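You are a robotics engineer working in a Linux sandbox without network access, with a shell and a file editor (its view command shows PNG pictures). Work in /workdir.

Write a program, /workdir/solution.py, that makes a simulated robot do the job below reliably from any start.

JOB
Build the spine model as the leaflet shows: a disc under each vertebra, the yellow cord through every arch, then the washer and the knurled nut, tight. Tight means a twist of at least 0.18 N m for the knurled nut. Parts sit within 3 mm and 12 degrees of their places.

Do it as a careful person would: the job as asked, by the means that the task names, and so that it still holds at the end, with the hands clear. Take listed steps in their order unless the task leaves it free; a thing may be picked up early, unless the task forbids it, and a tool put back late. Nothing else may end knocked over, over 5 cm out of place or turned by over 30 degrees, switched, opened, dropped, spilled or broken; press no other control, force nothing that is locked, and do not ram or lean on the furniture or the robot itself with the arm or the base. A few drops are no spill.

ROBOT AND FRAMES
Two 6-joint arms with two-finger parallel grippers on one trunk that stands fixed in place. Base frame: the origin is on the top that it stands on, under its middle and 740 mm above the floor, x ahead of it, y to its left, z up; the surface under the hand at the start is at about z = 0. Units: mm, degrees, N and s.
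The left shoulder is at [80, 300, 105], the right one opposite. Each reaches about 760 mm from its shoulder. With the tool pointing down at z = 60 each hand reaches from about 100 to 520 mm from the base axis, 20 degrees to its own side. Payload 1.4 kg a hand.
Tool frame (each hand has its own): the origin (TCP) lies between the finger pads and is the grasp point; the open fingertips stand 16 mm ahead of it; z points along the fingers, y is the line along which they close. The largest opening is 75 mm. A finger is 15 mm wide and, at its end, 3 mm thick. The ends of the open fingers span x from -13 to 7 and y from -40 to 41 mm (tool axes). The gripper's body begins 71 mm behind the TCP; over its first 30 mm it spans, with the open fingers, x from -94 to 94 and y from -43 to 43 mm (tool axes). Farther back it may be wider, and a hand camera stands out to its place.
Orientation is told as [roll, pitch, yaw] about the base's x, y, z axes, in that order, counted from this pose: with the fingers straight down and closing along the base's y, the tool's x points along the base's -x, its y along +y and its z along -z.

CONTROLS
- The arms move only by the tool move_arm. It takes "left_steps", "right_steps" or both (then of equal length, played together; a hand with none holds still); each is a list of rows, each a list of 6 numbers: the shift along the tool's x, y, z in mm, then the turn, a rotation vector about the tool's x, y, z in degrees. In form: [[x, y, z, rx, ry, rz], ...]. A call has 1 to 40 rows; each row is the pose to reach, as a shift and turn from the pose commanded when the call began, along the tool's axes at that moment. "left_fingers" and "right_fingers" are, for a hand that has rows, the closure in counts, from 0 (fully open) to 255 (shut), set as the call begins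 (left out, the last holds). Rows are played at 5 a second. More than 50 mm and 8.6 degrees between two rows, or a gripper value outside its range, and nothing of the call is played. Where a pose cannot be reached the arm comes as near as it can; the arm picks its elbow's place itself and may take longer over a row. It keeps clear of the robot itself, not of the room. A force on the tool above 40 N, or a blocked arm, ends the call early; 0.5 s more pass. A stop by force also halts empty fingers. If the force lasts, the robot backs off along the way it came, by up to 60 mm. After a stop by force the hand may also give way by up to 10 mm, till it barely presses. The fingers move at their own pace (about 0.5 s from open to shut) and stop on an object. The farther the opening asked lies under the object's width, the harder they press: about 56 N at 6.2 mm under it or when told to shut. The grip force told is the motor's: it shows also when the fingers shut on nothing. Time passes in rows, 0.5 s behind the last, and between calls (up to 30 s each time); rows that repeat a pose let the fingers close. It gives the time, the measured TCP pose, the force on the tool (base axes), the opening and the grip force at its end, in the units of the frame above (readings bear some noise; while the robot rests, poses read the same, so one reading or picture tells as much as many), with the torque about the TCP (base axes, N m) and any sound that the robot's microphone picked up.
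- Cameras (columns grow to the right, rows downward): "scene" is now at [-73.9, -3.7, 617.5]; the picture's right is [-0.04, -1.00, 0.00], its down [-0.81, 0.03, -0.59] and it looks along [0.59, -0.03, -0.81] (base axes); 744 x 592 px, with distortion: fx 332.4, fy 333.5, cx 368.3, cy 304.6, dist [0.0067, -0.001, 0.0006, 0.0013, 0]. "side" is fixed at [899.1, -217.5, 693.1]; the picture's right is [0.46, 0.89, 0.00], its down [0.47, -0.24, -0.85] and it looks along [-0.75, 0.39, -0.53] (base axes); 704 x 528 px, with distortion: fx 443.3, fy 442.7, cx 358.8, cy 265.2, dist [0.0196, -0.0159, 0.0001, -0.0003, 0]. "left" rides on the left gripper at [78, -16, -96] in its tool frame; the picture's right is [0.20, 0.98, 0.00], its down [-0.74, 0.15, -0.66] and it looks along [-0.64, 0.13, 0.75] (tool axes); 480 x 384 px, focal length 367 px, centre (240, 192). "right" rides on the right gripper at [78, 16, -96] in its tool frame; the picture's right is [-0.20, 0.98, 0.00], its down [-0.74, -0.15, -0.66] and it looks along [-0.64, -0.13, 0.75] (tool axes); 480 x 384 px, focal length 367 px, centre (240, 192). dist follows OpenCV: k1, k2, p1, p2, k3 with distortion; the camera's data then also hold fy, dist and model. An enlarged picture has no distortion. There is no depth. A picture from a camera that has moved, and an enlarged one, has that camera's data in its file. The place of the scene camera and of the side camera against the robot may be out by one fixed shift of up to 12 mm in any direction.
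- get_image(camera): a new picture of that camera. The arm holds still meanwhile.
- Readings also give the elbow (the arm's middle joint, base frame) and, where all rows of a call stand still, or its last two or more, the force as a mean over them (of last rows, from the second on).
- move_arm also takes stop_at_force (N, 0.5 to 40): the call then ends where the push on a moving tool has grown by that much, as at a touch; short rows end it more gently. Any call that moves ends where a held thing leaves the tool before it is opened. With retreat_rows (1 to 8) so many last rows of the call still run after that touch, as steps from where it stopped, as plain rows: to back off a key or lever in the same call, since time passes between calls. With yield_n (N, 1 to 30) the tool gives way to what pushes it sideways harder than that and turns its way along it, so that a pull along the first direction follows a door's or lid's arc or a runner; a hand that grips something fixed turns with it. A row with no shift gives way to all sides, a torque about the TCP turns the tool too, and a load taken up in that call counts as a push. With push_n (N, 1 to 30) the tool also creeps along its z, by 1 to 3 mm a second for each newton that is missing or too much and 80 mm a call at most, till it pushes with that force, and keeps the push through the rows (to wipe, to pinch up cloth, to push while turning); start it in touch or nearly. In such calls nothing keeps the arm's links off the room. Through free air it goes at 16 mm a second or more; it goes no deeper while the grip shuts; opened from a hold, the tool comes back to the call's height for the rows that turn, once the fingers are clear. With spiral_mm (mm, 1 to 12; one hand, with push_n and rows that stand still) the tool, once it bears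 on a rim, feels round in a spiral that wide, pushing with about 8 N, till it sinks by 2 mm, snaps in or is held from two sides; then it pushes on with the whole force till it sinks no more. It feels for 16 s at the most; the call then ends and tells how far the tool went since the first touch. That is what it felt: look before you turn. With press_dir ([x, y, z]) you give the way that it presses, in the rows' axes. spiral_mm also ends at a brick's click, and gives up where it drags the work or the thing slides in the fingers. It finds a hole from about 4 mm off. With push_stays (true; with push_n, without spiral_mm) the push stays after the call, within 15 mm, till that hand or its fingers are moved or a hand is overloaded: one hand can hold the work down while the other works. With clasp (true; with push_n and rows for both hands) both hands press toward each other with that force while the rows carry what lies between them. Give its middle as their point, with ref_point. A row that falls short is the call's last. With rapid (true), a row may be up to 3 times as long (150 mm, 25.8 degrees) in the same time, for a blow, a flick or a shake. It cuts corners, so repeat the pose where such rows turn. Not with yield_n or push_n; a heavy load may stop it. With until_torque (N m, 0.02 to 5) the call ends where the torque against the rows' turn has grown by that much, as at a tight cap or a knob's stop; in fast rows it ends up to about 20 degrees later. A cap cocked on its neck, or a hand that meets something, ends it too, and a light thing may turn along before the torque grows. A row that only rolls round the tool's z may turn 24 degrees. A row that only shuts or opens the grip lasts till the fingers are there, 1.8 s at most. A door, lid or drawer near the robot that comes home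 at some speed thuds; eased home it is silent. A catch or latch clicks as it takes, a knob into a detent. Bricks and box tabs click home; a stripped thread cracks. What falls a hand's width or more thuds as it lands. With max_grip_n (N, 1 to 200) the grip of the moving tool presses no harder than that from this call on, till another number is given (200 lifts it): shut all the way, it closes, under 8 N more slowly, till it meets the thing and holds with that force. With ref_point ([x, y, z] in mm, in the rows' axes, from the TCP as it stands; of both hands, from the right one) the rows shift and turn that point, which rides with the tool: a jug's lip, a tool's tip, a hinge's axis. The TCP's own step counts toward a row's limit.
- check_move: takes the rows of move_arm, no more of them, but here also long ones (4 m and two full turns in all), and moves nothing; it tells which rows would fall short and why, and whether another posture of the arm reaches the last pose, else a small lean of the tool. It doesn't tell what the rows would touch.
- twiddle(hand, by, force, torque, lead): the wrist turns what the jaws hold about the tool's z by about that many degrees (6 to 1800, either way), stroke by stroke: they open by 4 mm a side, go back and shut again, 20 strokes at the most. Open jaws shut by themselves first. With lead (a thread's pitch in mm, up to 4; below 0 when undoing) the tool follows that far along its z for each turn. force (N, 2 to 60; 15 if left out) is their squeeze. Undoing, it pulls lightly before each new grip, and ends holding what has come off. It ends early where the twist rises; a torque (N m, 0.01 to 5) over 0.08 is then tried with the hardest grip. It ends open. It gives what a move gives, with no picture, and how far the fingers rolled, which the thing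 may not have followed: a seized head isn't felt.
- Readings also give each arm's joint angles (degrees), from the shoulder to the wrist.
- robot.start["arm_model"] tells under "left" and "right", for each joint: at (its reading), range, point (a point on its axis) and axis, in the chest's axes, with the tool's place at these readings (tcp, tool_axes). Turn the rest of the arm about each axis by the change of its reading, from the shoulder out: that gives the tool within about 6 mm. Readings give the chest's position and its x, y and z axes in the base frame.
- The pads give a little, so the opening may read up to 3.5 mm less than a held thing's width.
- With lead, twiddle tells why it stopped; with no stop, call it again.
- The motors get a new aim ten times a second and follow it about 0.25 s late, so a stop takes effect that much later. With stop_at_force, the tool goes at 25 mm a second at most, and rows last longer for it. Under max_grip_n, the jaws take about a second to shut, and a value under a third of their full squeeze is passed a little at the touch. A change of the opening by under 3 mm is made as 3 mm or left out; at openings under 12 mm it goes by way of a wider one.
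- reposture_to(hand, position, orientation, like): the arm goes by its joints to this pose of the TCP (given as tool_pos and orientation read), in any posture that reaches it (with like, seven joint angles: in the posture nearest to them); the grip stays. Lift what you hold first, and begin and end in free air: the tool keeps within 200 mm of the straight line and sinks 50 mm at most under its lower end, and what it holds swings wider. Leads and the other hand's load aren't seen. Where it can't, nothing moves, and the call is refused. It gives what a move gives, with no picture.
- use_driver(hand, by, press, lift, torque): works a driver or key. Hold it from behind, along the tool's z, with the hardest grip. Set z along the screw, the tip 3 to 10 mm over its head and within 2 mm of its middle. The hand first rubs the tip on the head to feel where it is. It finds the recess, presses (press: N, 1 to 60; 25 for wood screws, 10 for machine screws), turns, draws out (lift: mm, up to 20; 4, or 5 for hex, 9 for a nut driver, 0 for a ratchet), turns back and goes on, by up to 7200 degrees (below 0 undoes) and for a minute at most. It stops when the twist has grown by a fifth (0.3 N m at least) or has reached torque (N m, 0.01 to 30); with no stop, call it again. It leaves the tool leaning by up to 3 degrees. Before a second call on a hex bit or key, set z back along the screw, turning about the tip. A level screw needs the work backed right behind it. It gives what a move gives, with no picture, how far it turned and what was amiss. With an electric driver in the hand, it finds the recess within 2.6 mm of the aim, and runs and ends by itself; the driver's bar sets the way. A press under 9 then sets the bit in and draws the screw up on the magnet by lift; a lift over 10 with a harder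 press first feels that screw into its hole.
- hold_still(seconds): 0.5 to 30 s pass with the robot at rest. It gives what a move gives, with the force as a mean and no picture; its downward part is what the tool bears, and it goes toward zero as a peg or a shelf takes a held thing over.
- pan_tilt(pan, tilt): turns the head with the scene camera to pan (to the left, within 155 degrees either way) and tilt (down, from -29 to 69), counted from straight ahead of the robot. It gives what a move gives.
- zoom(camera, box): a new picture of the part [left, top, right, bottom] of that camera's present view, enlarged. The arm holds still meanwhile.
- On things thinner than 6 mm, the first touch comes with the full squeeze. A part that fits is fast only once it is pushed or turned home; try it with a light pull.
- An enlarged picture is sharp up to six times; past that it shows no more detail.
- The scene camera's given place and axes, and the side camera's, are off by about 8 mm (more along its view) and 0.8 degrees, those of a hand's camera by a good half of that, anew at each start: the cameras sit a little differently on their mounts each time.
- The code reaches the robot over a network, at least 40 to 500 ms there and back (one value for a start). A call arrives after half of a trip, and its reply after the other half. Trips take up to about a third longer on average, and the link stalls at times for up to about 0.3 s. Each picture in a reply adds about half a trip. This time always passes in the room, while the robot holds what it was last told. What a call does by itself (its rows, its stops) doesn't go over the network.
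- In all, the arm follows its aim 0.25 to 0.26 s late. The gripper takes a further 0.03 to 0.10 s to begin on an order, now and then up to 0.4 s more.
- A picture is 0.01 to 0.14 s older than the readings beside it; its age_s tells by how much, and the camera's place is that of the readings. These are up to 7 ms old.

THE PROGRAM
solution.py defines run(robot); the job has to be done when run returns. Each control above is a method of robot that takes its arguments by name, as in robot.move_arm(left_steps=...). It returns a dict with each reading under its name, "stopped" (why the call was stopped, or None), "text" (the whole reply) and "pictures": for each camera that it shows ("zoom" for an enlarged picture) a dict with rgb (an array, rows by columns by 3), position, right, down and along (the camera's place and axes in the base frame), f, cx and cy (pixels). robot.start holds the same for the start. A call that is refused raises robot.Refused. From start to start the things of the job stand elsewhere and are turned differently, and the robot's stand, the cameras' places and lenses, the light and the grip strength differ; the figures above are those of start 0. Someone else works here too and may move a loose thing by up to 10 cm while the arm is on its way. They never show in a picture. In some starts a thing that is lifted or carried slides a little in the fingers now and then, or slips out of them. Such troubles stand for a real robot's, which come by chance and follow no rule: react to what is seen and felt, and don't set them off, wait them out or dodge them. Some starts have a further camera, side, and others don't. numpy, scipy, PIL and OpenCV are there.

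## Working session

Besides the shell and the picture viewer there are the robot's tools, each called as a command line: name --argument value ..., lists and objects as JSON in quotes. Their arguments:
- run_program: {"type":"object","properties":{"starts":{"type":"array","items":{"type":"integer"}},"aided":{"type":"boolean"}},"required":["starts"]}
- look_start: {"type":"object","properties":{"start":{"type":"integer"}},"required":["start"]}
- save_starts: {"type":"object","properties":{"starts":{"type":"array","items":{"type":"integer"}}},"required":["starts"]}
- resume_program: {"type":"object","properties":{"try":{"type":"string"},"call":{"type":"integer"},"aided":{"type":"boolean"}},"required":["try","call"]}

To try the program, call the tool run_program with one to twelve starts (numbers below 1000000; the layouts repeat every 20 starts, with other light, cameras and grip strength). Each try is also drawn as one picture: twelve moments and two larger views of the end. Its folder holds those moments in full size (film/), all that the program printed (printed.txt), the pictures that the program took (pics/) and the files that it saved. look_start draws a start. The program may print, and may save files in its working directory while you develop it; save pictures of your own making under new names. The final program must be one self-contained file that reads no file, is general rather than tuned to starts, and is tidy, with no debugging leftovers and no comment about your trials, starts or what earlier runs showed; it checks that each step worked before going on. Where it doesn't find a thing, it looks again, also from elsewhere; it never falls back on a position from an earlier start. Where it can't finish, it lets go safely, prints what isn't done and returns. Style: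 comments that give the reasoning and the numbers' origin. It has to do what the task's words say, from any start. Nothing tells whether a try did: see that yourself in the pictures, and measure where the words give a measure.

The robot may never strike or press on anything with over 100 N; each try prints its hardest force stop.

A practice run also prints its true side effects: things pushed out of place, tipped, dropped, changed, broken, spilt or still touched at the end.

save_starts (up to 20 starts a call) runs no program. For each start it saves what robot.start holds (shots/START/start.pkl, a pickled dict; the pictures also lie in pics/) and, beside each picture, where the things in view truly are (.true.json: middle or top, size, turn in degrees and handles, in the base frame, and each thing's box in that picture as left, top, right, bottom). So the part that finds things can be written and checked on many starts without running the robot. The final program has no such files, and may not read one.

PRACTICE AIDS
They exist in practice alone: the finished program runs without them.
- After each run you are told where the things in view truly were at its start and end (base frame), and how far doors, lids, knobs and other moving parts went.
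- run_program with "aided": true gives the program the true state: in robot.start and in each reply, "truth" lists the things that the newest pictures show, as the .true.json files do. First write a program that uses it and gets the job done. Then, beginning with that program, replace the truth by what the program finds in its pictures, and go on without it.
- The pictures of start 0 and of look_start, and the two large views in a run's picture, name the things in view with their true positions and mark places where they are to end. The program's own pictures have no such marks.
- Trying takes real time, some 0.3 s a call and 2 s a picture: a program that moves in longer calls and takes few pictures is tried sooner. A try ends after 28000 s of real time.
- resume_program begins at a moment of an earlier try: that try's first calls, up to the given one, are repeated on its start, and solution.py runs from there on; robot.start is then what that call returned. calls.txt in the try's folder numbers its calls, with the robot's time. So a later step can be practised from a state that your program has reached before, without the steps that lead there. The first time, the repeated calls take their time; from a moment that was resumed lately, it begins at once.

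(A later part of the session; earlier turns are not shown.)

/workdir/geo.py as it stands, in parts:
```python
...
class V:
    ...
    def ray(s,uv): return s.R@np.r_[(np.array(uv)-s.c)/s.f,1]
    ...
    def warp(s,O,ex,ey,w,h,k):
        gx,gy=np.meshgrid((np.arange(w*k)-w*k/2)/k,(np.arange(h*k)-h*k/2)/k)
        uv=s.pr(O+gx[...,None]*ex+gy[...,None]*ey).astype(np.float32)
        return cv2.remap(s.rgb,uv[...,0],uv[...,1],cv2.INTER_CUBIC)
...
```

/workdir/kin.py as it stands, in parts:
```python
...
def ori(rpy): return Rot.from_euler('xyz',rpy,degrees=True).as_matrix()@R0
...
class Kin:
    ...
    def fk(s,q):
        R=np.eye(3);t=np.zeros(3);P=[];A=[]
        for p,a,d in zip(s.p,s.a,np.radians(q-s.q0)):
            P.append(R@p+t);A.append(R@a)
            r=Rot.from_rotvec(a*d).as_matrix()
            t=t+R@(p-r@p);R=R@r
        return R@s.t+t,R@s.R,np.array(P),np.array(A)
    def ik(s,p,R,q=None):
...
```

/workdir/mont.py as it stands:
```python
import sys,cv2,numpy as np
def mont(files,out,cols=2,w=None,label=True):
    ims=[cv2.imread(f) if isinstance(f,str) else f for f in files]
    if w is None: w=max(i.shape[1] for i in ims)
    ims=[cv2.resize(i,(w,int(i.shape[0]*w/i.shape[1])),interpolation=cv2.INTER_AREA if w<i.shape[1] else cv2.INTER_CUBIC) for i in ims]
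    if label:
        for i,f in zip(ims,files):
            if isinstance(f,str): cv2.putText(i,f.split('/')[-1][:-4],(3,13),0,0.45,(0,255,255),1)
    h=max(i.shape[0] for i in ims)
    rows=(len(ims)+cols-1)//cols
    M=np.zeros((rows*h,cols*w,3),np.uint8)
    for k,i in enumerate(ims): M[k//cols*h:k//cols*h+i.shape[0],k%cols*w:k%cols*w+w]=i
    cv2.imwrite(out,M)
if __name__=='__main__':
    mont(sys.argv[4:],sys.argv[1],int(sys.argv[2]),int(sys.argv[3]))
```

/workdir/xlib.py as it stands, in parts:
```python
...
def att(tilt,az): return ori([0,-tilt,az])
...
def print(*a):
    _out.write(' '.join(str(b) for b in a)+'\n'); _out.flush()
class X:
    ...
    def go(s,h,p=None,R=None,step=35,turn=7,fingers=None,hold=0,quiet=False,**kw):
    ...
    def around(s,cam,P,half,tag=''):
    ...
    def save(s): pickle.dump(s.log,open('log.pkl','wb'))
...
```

View /workdir/start0/pics/000_scene.png

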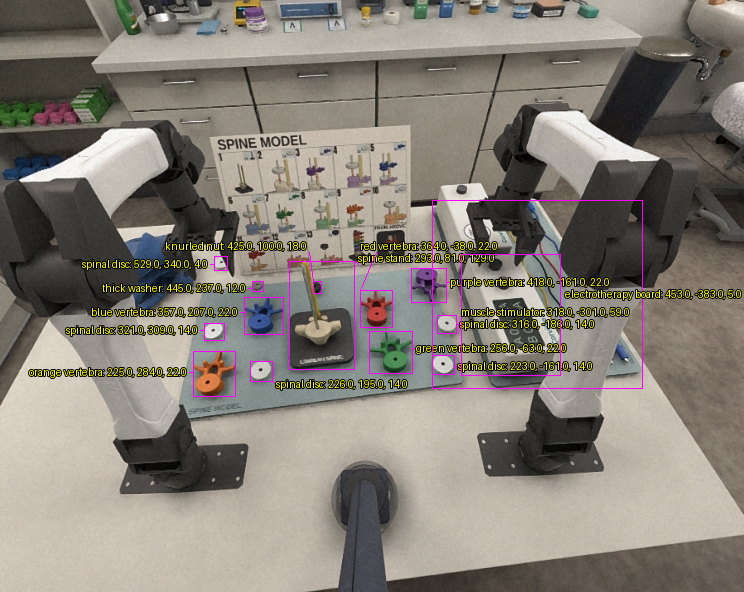

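View /workdir/start0/pics/000_side.png

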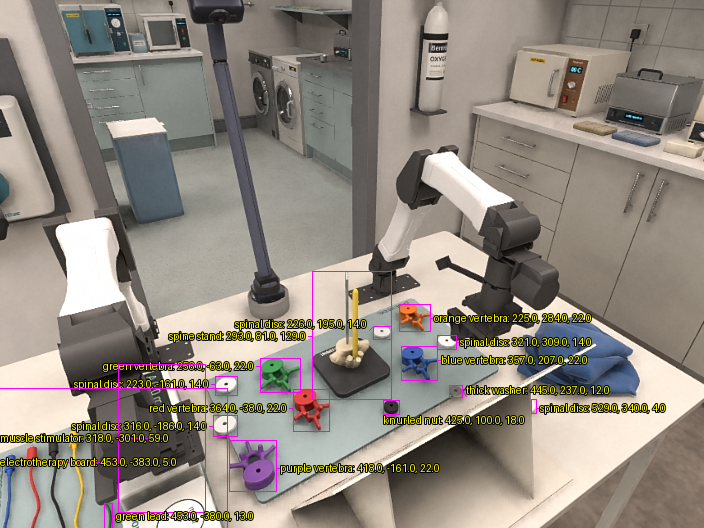

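```bash
cd /workdir && cat > /tmp/f.py <<'E'
import sys; sys.path.insert(0,'/workdir')
from geo import *
from kin import *
from mont import mont
L=pickle.load(open('runs/008_start3/log.pkl','rb'))
ims=[]
for p in L[-4:]:
    v=V(p); r=p['read']; P=np.array(r['left_tool_pos']); R=ori(r['left_orientation']); print(P,r['left_orientation'],r['left_width'],p['rgb'].shape,v.C)
    ims.append(p['rgb'][:,:,::-1].copy())
mont(ims,'/tmp/a.png',2,600)
E
python3 /tmp/f.py
```

```text
[171.5 101.6 169. ] [-0.6, -0.2, -10.1] 41.0 (384, 480, 3) [ 131.5 -210.1  214.9]
[171.5 101.6 169. ] [-0.6, -0.2, -10.1] 41.0 (384, 480, 3) [ 131.5 -210.1  214.9]
[170.2  65.9 170.6] [-0.2, -0.5, -85.4] 41.0 (384, 480, 3) [ 131.5 -210.1  214.9]
[170.2  65.9 170.6] [-0.2, -0.5, -85.4] 41.0 (384, 480, 3) [ 131.5 -210.1  214.9]
```

View /tmp/a.png

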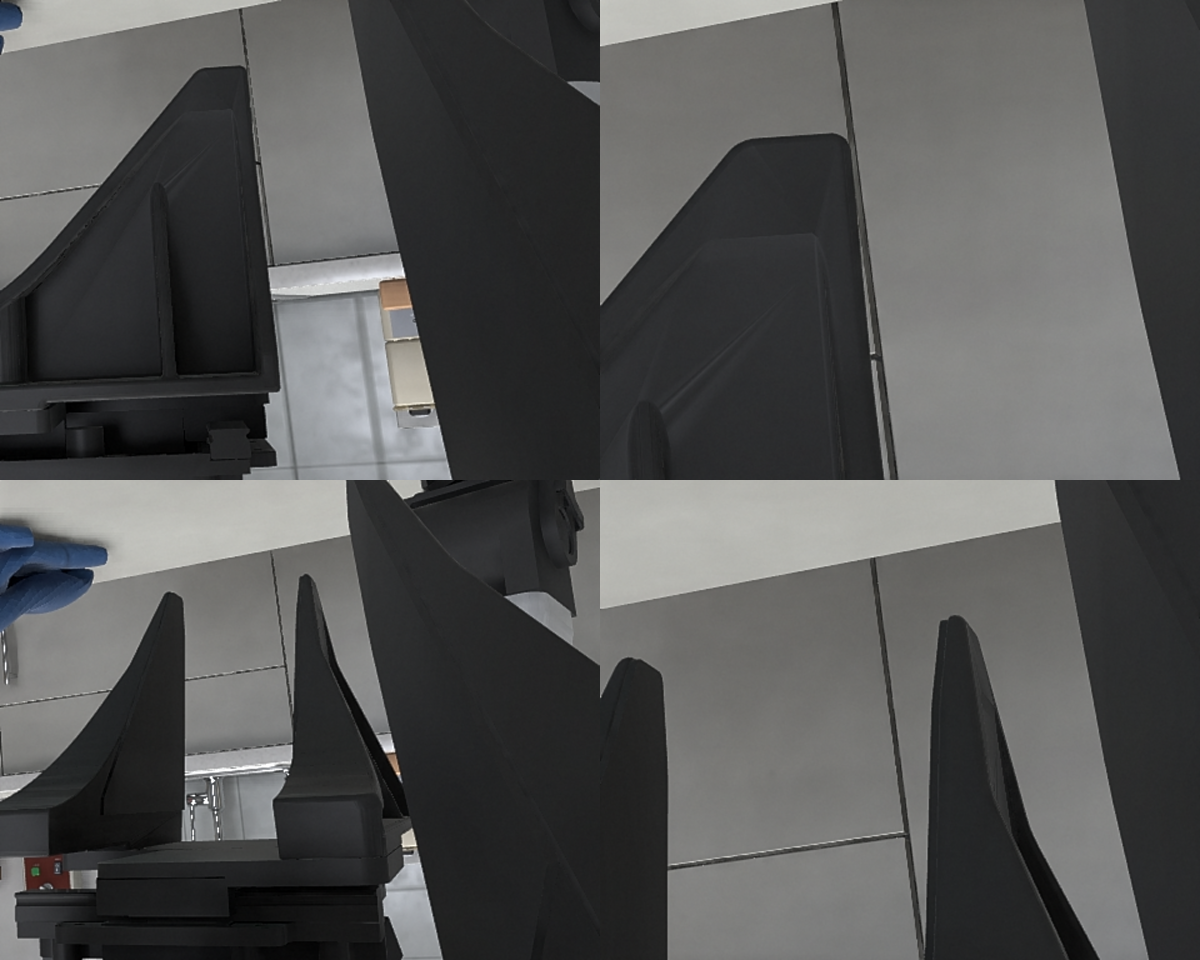

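```bash
cd /workdir && cat > /tmp/f.py <<'E'
import sys; sys.path.insert(0,'/workdir')
from geo import *
from kin import *
L=pickle.load(open('runs/008_start3/log.pkl','rb'))
def tool(p,uv,axis,val):
    v=V(p); r=p['read']; P=np.array(r['left_tool_pos']); R=ori(r['left_orientation'])
    o=(v.C-P)@R; d=v.ray(np.array(uv)*0.8)@R
    return o+d*(val-o[axis])/d[axis]
p=L[-4]
for uv in [(197,69),(245,67),(247,110),(256,200),(278,388),(160,112),(100,190),(60,245),(30,280),(0,305)]:
    print(uv,tool(p,uv,1,-22))
p=L[-3]
for uv in [(135,145),(150,138),(238,133),(250,148),(282,478),(0,305)]:
    print(uv,tool(p,uv,1,-22))
p=L[-2]
for uv in [(167,113),(183,118),(185,200),(183,330),(140,170),(100,240),(60,285),(0,320),(303,95),(296,200),(290,285),(312,98),(330,185),(360,250),(400,325)]:
    print(uv,tool(p,uv,0,0))
E
python3 /tmp/f.py
```

```text
(197, 69) [-17.44 -22.    14.37]
(245, 67) [ -5.94 -22.    12.87]
(247, 110) [ -7.21 -22.     2.34]
(256, 200) [ -8.69 -22.   -19.52]
(278, 388) [-10.95 -22.   -63.69]
(160, 112) [-28.   -22.     5.34]
(100, 190) [-45.43 -22.   -11.33]
(60, 245) [-57.14 -22.   -23.16]
(30, 280) [-65.7  -22.   -30.51]
(0, 305) [-73.94 -22.   -35.47]
(135, 145) [-17.63 -22.    14.11]
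(150, 138) [-15.95 -22.    14.59]
(238, 133) [ -6.71 -22.    13.53]
(250, 148) [ -5.73 -22.    11.71]
(282, 478) [ -8.23 -22.   -23.4 ]
(0, 305) [-34.53 -22.    -0.63]
(167, 113) [ 0.   36.42 19.4 ]
(183, 118) [ 0.   31.23 16.61]
(185, 200) [ 0.   34.65 -9.77]
(183, 330) [  0.    41.66 -50.3 ]
(140, 170) [ 0.   48.61  2.67]
(100, 240) [  0.    66.29 -17.8 ]
(60, 285) [  0.    83.25 -30.5 ]
(0, 320) [  0.   108.21 -39.3 ]
(303, 95) [ 0.   -8.18 15.52]
(296, 200) [  0.    -0.67 -15.89]
(290, 285) [  0.     5.41 -40.92]
(312, 98) [  0.   -10.72  14.  ]
(330, 185) [  0.   -11.55 -13.2 ]
(360, 250) [  0.   -16.9  -33.62]
(400, 325) [  0.   -24.29 -56.37]
```

```bash
cd /workdir && cat > /tmp/f.py <<'E'
import sys; sys.path.insert(0,'/workdir')
from geo import *
from kin import *
from mont import mont
L=pickle.load(open('runs/008_start3/log.pkl','rb'))
ims=[p['rgb'][:,:,::-1].copy() for p in L[:12]]
mont(ims,'/tmp/a.png',6,260)
S=pickle.load(open('shots/3/start.pkl','rb'))
for k,v in S['arm_model']['left'].items(): print(k,v)
print(S.keys()); print({k:v for k,v in S['pictures']['left'].items() if k!='rgb'}); print({k:v for k,v in S['pictures']['scene'].items() if k!='rgb'})
E
python3 /tmp/f.py
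```

```text
at [0.56, 25.03, 0.0, 76.01, 79.26, 89.35, 0.7]
range [[-148.0, 173.0], [-88.0, 118.0], [0.0, 0.0], [2.0, 175.0], [-88.0, 88.0], [2.0, 178.0], [-118.0, 118.0]]
point [[60.0, 300.0, -40.9], [80.0, 299.8, 0.0], [80.0, 299.8, 0.0], [191.7, 298.7, 239.2], [443.6, 296.2, 251.2], [482.7, 295.9, 177.0], [443.1, 295.9, 142.0]]
axis [[0.0, 0.0, -1.0], [0.0098, 1.0, 0.0], [0.0, 0.0, 0.0], [0.0098, 1.0, 0.0], [0.0098, 1.0, 0.0], [0.9999, -0.0098, -0.0052], [0.0053, 0.0112, 0.9999]]
slides [False, False, False, False, False, False, False]
tcp [398.4, 294.3, 11.2]
tool_axes [[-1.0, -0.0024, 0.0053], [-0.0024, 0.9999, -0.0112], [-0.0053, -0.0112, -0.9999]]
dict_keys(['stopped', 'text', 'clock', 'left_tool_pos', 'left_orientation', 'left_force', 'left_torque', 'left_width', 'left_grasp_force', 'left_joint angles', 'left_elbow', 'right_tool_pos', 'right_orientation', 'right_force', 'right_torque', 'right_width', 'right_grasp_force', 'right_joint angles', 'right_elbow', 'chest position', 'chest axes', 'head pan, tilt', 'pictures', 'arm_model'])
{'position': array([319.3, 278. , 213.3]), 'right': array([-0.2 ,  0.98, -0.01]), 'down': array([0.74, 0.16, 0.65]), 'along': array([ 0.64,  0.13, -0.76]), 'f': 367.0, 'cx': 240.0, 'cy': 192.0, 'age_s': 0.049}
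{'position': array([-69.6,   2.6, 622.6]), 'right': array([ 0.03, -1.  ,  0.  ]), 'down': array([-0.78, -0.02, -0.63]), 'along': array([ 0.63,  0.02, -0.78]), 'f': 374.3, 'cx': 368.3, 'cy': 304.6, 'fy': 375.6, 'dist': array([ 0.01, -0.  ,  0.  ,  0.  ,  0.  ]), 'model': 'radial', 'age_s': 0.02}
```

View /tmp/a.png

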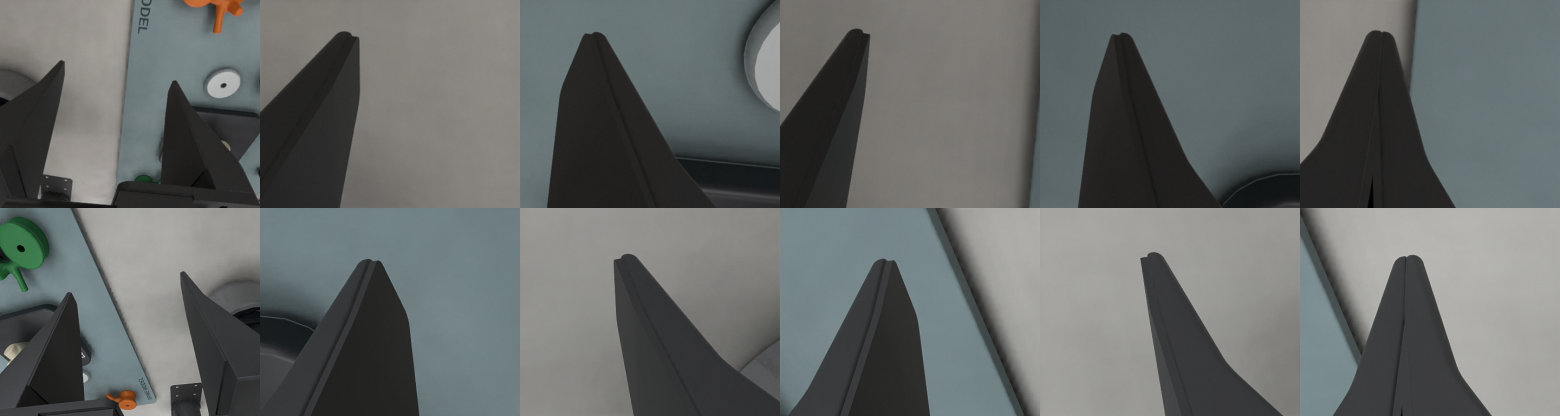

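```bash
cd /workdir && cat > e6.py <<'E'
def run(robot):
    x=X(robot)
    for h,sg in (('left',1),('right',-1)):
        x.go(h,[390,sg*300,145],att(5,0)); x.go(h,[290,sg*300,165],att(0,0))
    x.go('right',[150,-110,150],att(50,80),fingers=0)
    for az,f in ((0,0),(-90,0),(-90,115),(90,115)):
        x.go('left',[200,240,100],att(0,az),fingers=f)
        x.around('right',[200,240,190],150,'side')
        x.around('side',[200,240,190],150,'side')
    x.go('left',[240,220,100],att(42,-0),fingers=115)
    x.around('right',[200,220,170],150,'side')
    x.around('side',[200,220,170],150,'side')
    x.save()
E
cat xlib.py e6.py > solution.py
```

```text
(no output)
```

run_program --starts '[3]'

```text
start 3: the program ran to its end; ended at 27 s after 20 calls; force stops 0; side effects: none; picture: runs/009_start3/film.png
truly, at the start (base frame, mm): spine stand middle [294.0, 6.0, 129.0], turned -82.0 degrees; spinal disc middle [267.0, 107.0, 14.0], turned 101.0 degrees; purple vertebra middle [431.0, -187.0, 22.0], turned -72.0 degrees; spinal disc middle [311.0, 236.0, 14.0], turned -82.0 degrees; blue vertebra middle [351.0, 136.0, 22.0], turned -92.0 degrees; spinal disc middle [434.0, 169.0, 14.0], turned 12.0 degrees; green vertebra middle [263.0, -139.0, 22.0], turned -77.0 degrees; spinal disc middle [235.0, -239.0, 14.0], turned -82.0 degrees; orange vertebra middle [215.0, 206.0, 22.0], turned -90.0 degrees; spinal disc middle [324.0, -224.0, 14.0], turned -82.0 degrees; red vertebra middle [370.0, -109.0, 22.0], turned -88.0 degrees; thick washer middle [415.0, 99.0, 12.0], turned -82.0 degrees; knurled nut middle [435.0, -40.0, 18.0], turned -82.0 degrees; muscle stimulator middle [330.0, -374.0, 59.0], turned 6.0 degrees; blue shorts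 middle [455.0, 449.0, 33.0], its own corners (two of the hem, then the upper outer ends) [[507.0, 446.0, 1.0], [487.0, 564.0, 1.0], [378.0, 565.0, 5.0], [369.0, 414.0, 3.0]], the middle of its top edge [429.0, 525.0, 1.0], 19% lying open; green lead middle [468.0, -447.0, 13.0]
truly, at the end (base frame, mm): spine stand middle [294.0, 6.0, 129.0], turned -82.0 degrees; spinal disc middle [267.0, 107.0, 14.0], turned 101.0 degrees; purple vertebra middle [431.0, -187.0, 22.0], turned -72.0 degrees; spinal disc middle [311.0, 236.0, 14.0], turned -82.0 degrees; blue vertebra middle [351.0, 136.0, 22.0], turned -92.0 degrees; spinal disc middle [434.0, 169.0, 14.0], turned 12.0 degrees; green vertebra middle [263.0, -139.0, 22.0], turned -77.0 degrees; spinal disc middle [235.0, -239.0, 14.0], turned -82.0 degrees; orange vertebra middle [215.0, 206.0, 22.0], turned -90.0 degrees; spinal disc middle [324.0, -224.0, 14.0], turned -82.0 degrees; red vertebra middle [370.0, -109.0, 22.0], turned -88.0 degrees; thick washer middle [415.0, 99.0, 12.0], turned -82.0 degrees; knurled nut middle [435.0, -40.0, 18.0], turned -82.0 degrees; spine model board middle [312.0, 9.0, 5.0], turned -82.0 degrees; blue shorts middle [455.0, 449.0, 33.0], its own corners (two of the hem, then the upper outer ends) [[507.0, 446.0, 1.0], [487.0, 564.0, 1.0], [378.0, 565.0, 5.0], [369.0, 414.0, 3.0]], the middle of its top edge [429.0, 525.0, 1.0], 19% lying open; muscle stimulator middle [330.0, -374.0, 59.0], turned 6.0 degrees
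```

```bash
cd /workdir && cat > /tmp/f.py <<'E'
import sys; sys.path.insert(0,'/workdir')
from geo import *
from kin import *
from mont import mont
L=pickle.load(open('runs/009_start3/log.pkl','rb'))
ims=[cv2.LUT(p['rgb'][:,:,::-1].copy(),(255*(np.arange(256)/255)**.65).astype(np.uint8)) for p in L]
mont(ims[0::2]+ims[1::2],'/tmp/a.png',5,380)
for p in L[::2]: print(p['read']['left_tool_pos'],p['read']['left_orientation'])
E
python3 /tmp/f.py
```

```text
[199.8, 239.6, 102.4] [-0.3, 0.7, 0.1]
[203.4, 237.6, 100.8] [0.4, -0.6, -89.1]
[203.4, 237.8, 101.2] [0.5, -0.6, -89.4]
[203.8, 239.2, 101.3] [-0.6, 0.0, 89.3]
[239.6, 220.7, 100.8] [0.0, -41.6, 0.7]
```

View /tmp/a.png

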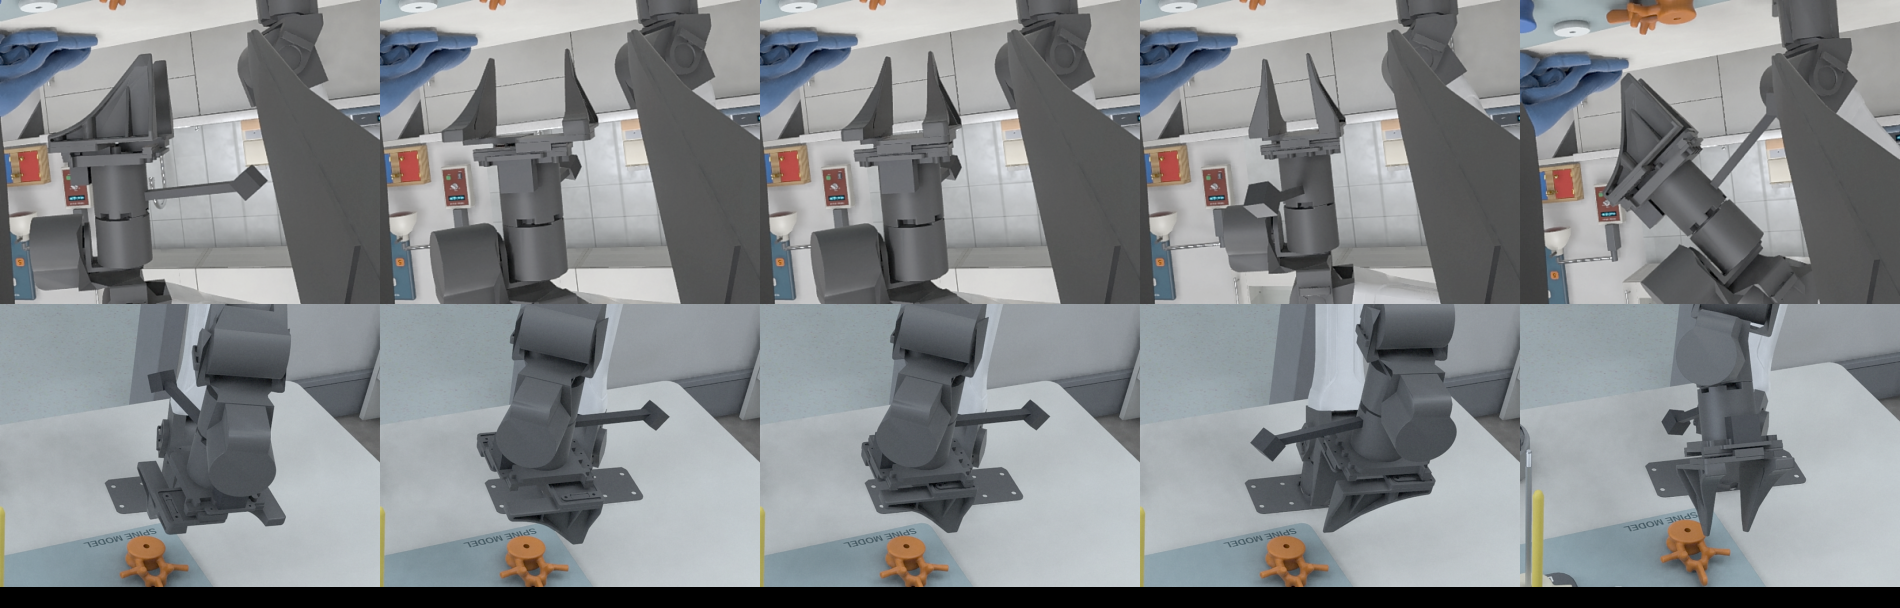

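```bash
cd /workdir && ls /tmp/*.pkl; (python3 cal2.py runs/005_start3 3 | grep -E "^(left|right) [01] ") 2>&1 | tail -5
```

```text
/tmp/geo.pkl
/tmp/obs.pkl
left 0 med 1.014106086924348 dq [-1.78  0.53  0.4   0.89 -2.92 -0.59] cam [ -0.04   8.76 -12.02   0.17   0.18   0.01] k [ 0.  0.  0.  0. -0. -0.]
left 1 med 1.0185199263381088 dq [-1.75  2.49  1.15  1.27 -2.77 -0.62] cam [  2.59   8.7  -11.93  -0.41   0.06  -0.1 ] k [-0.   -0.22 -0.32 -0.11 -0.64  0.  ]
right 0 med 0.9951554787141141 dq [-0.95  0.89 -0.71  0.3  -1.97 -4.06] cam [-0.7   1.82 -4.45 -0.36  0.2   0.03] k [ 0. -0.  0.  0. -0.  0.]
right 1 med 1.1100600184711746 dq [-1.    0.65 -1.6   0.59 -2.   -4.14] cam [ 0.21  1.91 -0.56 -0.47  0.15  0.  ] k [ 0.   -0.04  0.1   0.25 -0.12 -0.01]
```

```bash
cd /workdir && cat > /tmp/f.py <<'E'
import sys; sys.path.insert(0,'/workdir')
from geo import *
from kin import *
from mont import mont
L=pickle.load(open('runs/009_start3/log.pkl','rb')); S=pickle.load(open('shots/3/start.pkl','rb'))
K={h:Kin(S['arm_model'][h],np.array(S['chest position'])) for h in ('left','right')}
dq=dict(left=np.array([-1.78,.53,.4,.89,-2.92,-.59]),right=np.array([-.95,.89,-.71,.3,-1.97,-4.06]))
def true(r,h):
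    q,_=K[h].ik(np.array(r[h+'_tool_pos']),ori(r[h+'_orientation']),np.array(r[h+'_joint angles'])[[0,1,3,4,5,6]])
    return K[h].fk(q+dq[h])[:2]
ims=[]
for i,(ax,val) in zip((0,2,4,6),((0,-30),(1,-60),(1,-60),(1,-10))):
    p=L[i]; r=p['read']; v=V(p); t,R=true(r,'right'); t0,R0_=np.array(r['right_tool_pos']),ori(r['right_orientation'])
    v.C=t+R@(R0_.T@(v.C-t0)+[-.7,1.82,-4.45]); v.R=R@R0_.T@v.R
    t,R=true(r,'left'); print((v.C-t)@R)
    v.rgb=cv2.LUT(v.rgb,(255*(np.arange(256)/255)**.6).astype(np.uint8))
    k=2.4
    im=v.warp(t+R[:,1-ax]*val-R[:,2]*90,R[:,ax],R[:,2],260,250,k)[:,:,::-1].copy()
    for g in range(-120,121,10):
        for z in range(-210,31,10): cv2.circle(im,(int(130*k+k*g),int(125*k+k*(z+90))),1,(255,255,255) if g%50 and z%50 else ((0,0,255) if g and z else (0,255,255)),-1)
    ims.append(im)
mont(ims,'/tmp/a.png',2,624)
E
python3 /tmp/f.py
```

```text
[  91.82 -472.29  -29.8 ]
[-471.1  -100.42  -40.53]
[-471.81  -97.84  -40.32]
[471.65  88.67 -32.09]
```

View /tmp/a.png

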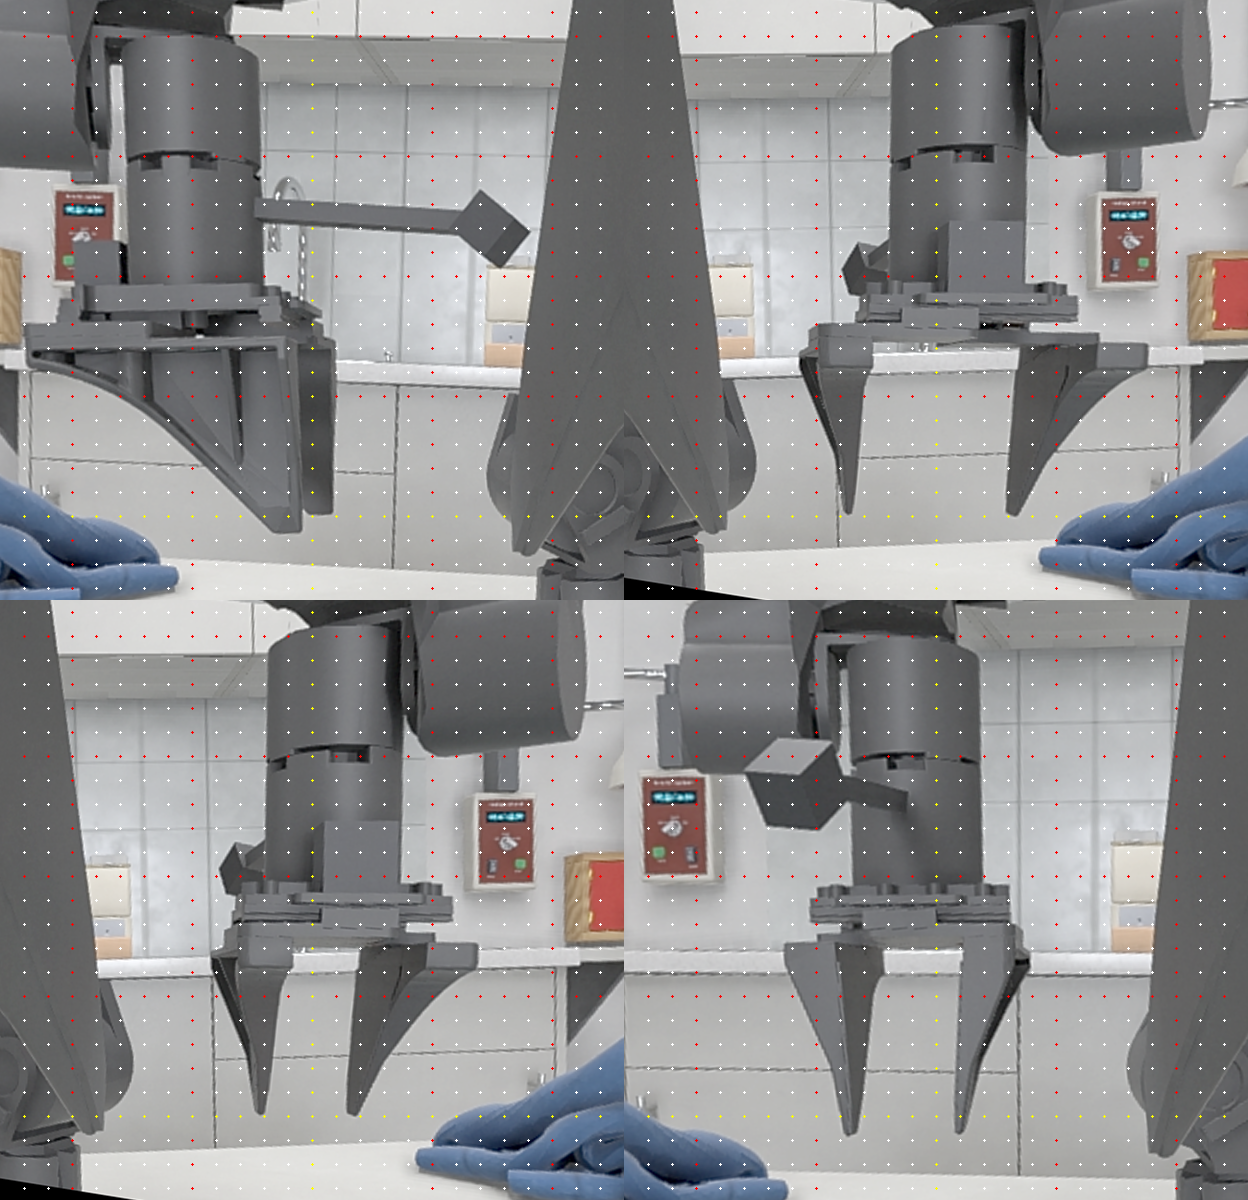

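```bash
cd /workdir
cat > /tmp/f.py <<'E'
import json,numpy as np,glob
for s in range(20):
    T={}
    for f in sorted(glob.glob(f'/workdir/shots/{s}/pics/*.true.json')):
        for t in json.load(open(f))['things']: T[(t['name'],tuple(t['centre']) if 'centre' in t else 0)]=t
    T=list(T.values()); st=[t for t in T if 'stand' in t['name']][0]; a=np.radians((st['yaw']+90+90)%180-90); R=np.array([[np.cos(a),-np.sin(a)],[np.sin(a),np.cos(a)]])
    out=[]
    for t in T:
        if any(w in t['name'] for w in('vert','disc','wash','nut','stand')) or 'centre' not in t: continue
        c=(np.array(t['centre'][:2])-st['centre'][:2])@R
        if abs(c[1])<560 and c[0]<400: out.append('%s(%d,%d|%s|%d z%d)'%(t['name'][-9:],*c,'x'.join(str(int(v)) for v in t.get('size',[])[:2]),(t.get('yaw',0)-np.degrees(a)),t['foot_top_z'][1]))
    print(s,st['centre'][:2],st['yaw']+90,*[o for o in out if 'lead' not in o])
E
python3 /tmp/f.py | cut -c1-260
```

```text
Traceback (most recent call last):
  File "/tmp/f.py", line 11, in <module>
    if abs(c[1])<560 and c[0]<400: out.append('%s(%d,%d|%s|%d z%d)'%(t['name'][-9:],*c,'x'.join(str(int(v)) for v in t.get('size',[])[:2]),(t.get('yaw',0)-np.degrees(a)),t['foot_top_z'][1]))
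                                                                                                                                                                          ~^^^^^^^^^^^^^^
KeyError: 'foot_top_z'
```

```bash
cd /workdir && sed -i "s/t\['foot_top_z'\]\[1\]/t.get('foot_top_z',[0,2*t['centre'][2]])[1]/" /tmp/f.py && python3 /tmp/f.py | cut -c1-250; python3 -c "
import json
for t in json.load(open('/workdir/shots/3/pics/000_side.true.json'))['things']:
    if any(w in t['name'] for w in ('board','stim','stand','leaf','nut')): print(t)"
```

```text
0 [293.0, 81.0] 5.0 timulator(-8,-382|240x110|-1 z107) apy board(118,-476|540x300|-1 z10)
1 [349.0, -18.0] 5.0 timulator(-5,-364|240x110|0 z107) ue shorts(207,440||-5 z66)
2 [315.0, 14.0] 2.0 timulator(-3,-365|240x110|0 z107) apy board(126,-454|540x300|0 z10) tion unit(255,-363|240x110|0 z107)
3 [294.0, 6.0] 8.0 timulator(-17,-381|240x110|-2 z107) ue shorts(221,416||-8 z66)
4 [266.0, 10.0] 187.0 timulator(29,-373|240x110|-6 z107) apy board(148,-477|540x300|-6 z10)
5 [279.0, 3.0] 0.0 timulator(10,-393|240x110|1 z107) ue shorts(212,415||0 z66) tion unit(270,-389|240x110|1 z107)
6 [345.0, 2.0] 1.0 timulator(8,-368|240x110|1 z107) apy board(140,-457|540x300|1 z10)
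7 [323.0, 6.0] 1.0 timulator(-2,-378|240x110|0 z107) ue shorts(206,428||-1 z66) apy board(127,-466|540x300|0 z10)
8 [348.0, 6.0] 3.0 timulator(-10,-357|240x110|-1 z107) apy board(116,-450|540x300|-1 z10)
9 [317.0, -2.0] 4.0 timulator(-5,-363|240x110|-1 z107) apy board(123,-455|540x300|-1 z10)
10 [330.0, -18.0] -3.0 timulator(-8,-364|240x110|0 z107) tion unit(251,-366|240x110|0 z107)
11 [284.0, -9.0] 4.0 timulator(-9,-364|240x110|0 z107) tion unit(251,-365|240x110|0 z107) ue shorts(210,439||-4 z66)
12 [338.0, 45.0] 6.0 timulator(-7,-365|240x110|0 z107) apy board(123,-455|540x300|0 z10)
13 [345.0, 12.0] 1.0 timulator(-7,-364|240x110|0 z107) apy board(123,-455|540x300|0 z10)
14 [316.0, 11.0] 0.0 timulator(-8,-365|240x110|0 z107) apy board(122,-455|540x300|0 z10)
15 [323.0, -12.0] -5.0 timulator(-14,-381|240x110|-1 z107) tion unit(245,-388|240x110|-1 z107) ue shorts(220,416||5 z66)
16 [353.0, -27.0] -4.0 timulator(-10,-349|240x110|0 z107) tion unit(249,-351|240x110|0 z107) apy board(119,-440|540x300|0 z10)
17 [310.0, 46.0] 7.0 timulator(-8,-364|240x110|0 z107) apy board(120,-455|540x300|0 z10)
18 [360.0, 63.0] -7.0 timulator(-3,-365|240x110|1 z107) apy board(126,-453|540x300|0 z10)
19 [317.0, -35.0] 4.0 timulator(7,-377|240x110|-1 z107) ue shorts(235,423||-4 z66) tion unit(268,-381|240x110|-1 z107)
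{'name': 'spine stand', 'centre': [294.0, 6.0, 129.0], 'size': [130.0, 130.0, 238.0], 'yaw': -82.0, 'tilt': 0, 'foot_top_z': [10.0, 248.0], 'box': [333, 291, 400, 403]}
{'name': 'knurled nut', 'centre': [435.0, -40.0, 18.0], 'size': [28.0, 28.0, 15.0], 'yaw': -82.0, 'tilt': 0, 'foot_top_z': [10.0, 25.0], 'box': [346, 423, 360, 439]}
{'name': 'muscle stimulator', 'centre': [330.0, -374.0, 59.0], 'size': [240.0, 110.0, 97.0], 'yaw': 6.0, 'tilt': 0, 'foot_top_z': [10.0, 107.0], 'box': [138, 338, 218, 457]}
```

```bash
cd /workdir && ls runs/009_start3 runs/009_start3/pics | head -50; head -c 900 runs/009_start3/calls.txt; echo; cat runs/009_start3/pics/$(ls runs/009_start3/pics | grep json | tail -1); df -h /workdir | tail -1; cat > /tmp/f.py <<'E'
import sys; sys.path.insert(0,'/workdir')
from geo import *
from kin import *
L=pickle.load(open('runs/005_start3/log.pkl','rb')); S=pickle.load(open('shots/3/start.pkl','rb'))
for h in ('left','right'):
    K=Kin(S['arm_model'][h],np.array(S['chest position'])); A=[];B=[];C=[]
    for p in L:
        if p['cam']!=h: continue
        r=p['read']; qr=np.array(r[h+'_joint angles'])[[0,1,3,4,5,6]]; t,R=np.array(r[h+'_tool_pos']),ori(r[h+'_orientation'])
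        q,_=K.ik(t,R,qr); A.append(q-qr); v=V(p); B.append(np.r_[(v.C-t)@R,Rot.from_matrix(R.T@v.R).as_rotvec(degrees=True)])
        t,R,_,_=K.fk(qr); C.append(np.r_[(v.C-t)@R,Rot.from_matrix(R.T@v.R).as_rotvec(degrees=True)])
    print(h,np.mean(A,0),np.std(A,0)); print(np.mean(B,0),np.std(B,0)); print(np.mean(C,0),np.std(C,0))
print(p['right'].tolist(),p['position'].tolist())
E
python3 /tmp/f.py
```

```text
runs/009_start3:
calls.txt
film
film.png
log.pkl
out.txt
pics
printed.txt
solution.py

runs/009_start3/pics:
000_left.json
000_left.png
000_right.json
000_right.png
000_scene.json
000_scene.png
000_side.json
000_side.png
008_zoom.json
008_zoom.png
009_zoom.json
009_zoom.png
012_zoom.json
012_zoom.png
013_zoom.json
013_zoom.png
015_zoom.json
015_zoom.png
016_zoom.json
016_zoom.png
019_zoom.json
019_zoom.png
020_zoom.json
020_zoom.png
022_zoom.json
022_zoom.png
023_zoom.json
023_zoom.png
1 0.9 s move_arm
2 2.2 s move_arm
3 3.1 s move_arm
4 4.5 s move_arm
5 8.0 s move_arm
6 9.5 s move_arm
7 9.7 s zoom
8 10.1 s zoom
9 13.5 s move_arm
10 13.7 s zoom
11 14.1 s zoom
12 15.5 s move_arm
13 15.7 s zoom
14 16.1 s zoom
15 22.1 s move_arm
16 22.3 s zoom
17 22.7 s zoom
18 26.3 s move_arm
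19 26.5 s zoom
20 26.9 s zoom

{"position": [881.2, -86.4, 740.7], "right": [0.1436, 0.9896, 0.0], "down": [0.5681, -0.0825, -0.8188], "along": [-0.8103, 0.1176, -0.5741], "f": 1611.1, "cx": -5.7, "cy": 167.7, "age_s": 0.09}/dev/vda        252G  1.7G   80G   3% /
left [-0.01 -0.01  0.05 -0.04 -0.03 -0.02] [0.04 0.05 0.06 0.05 0.05 0.05]
[ 79.7  -17.13 -96.56 -34.35 -28.    74.71] [0.17 0.18 0.18 0.05 0.04 0.03]
[ 79.77 -17.08 -96.42 -34.32 -28.01  74.71] [0.22 0.18 0.19 0.05 0.05 0.05]
right [-0.02  0.03  0.02 -0.03  0.   -0.  ] [0.04 0.05 0.05 0.05 0.05 0.05]
[ 80.3   16.55 -96.69 -29.5  -36.27  96.83] [0.15 0.17 0.15 0.03 0.04 0.03]
[ 80.29  16.52 -96.48 -29.46 -36.29  96.83] [0.16 0.2  0.13 0.05 0.04 0.04]
[0.1587, 0.9778, -0.1368] [226.4, 83.5, 299.6]
```

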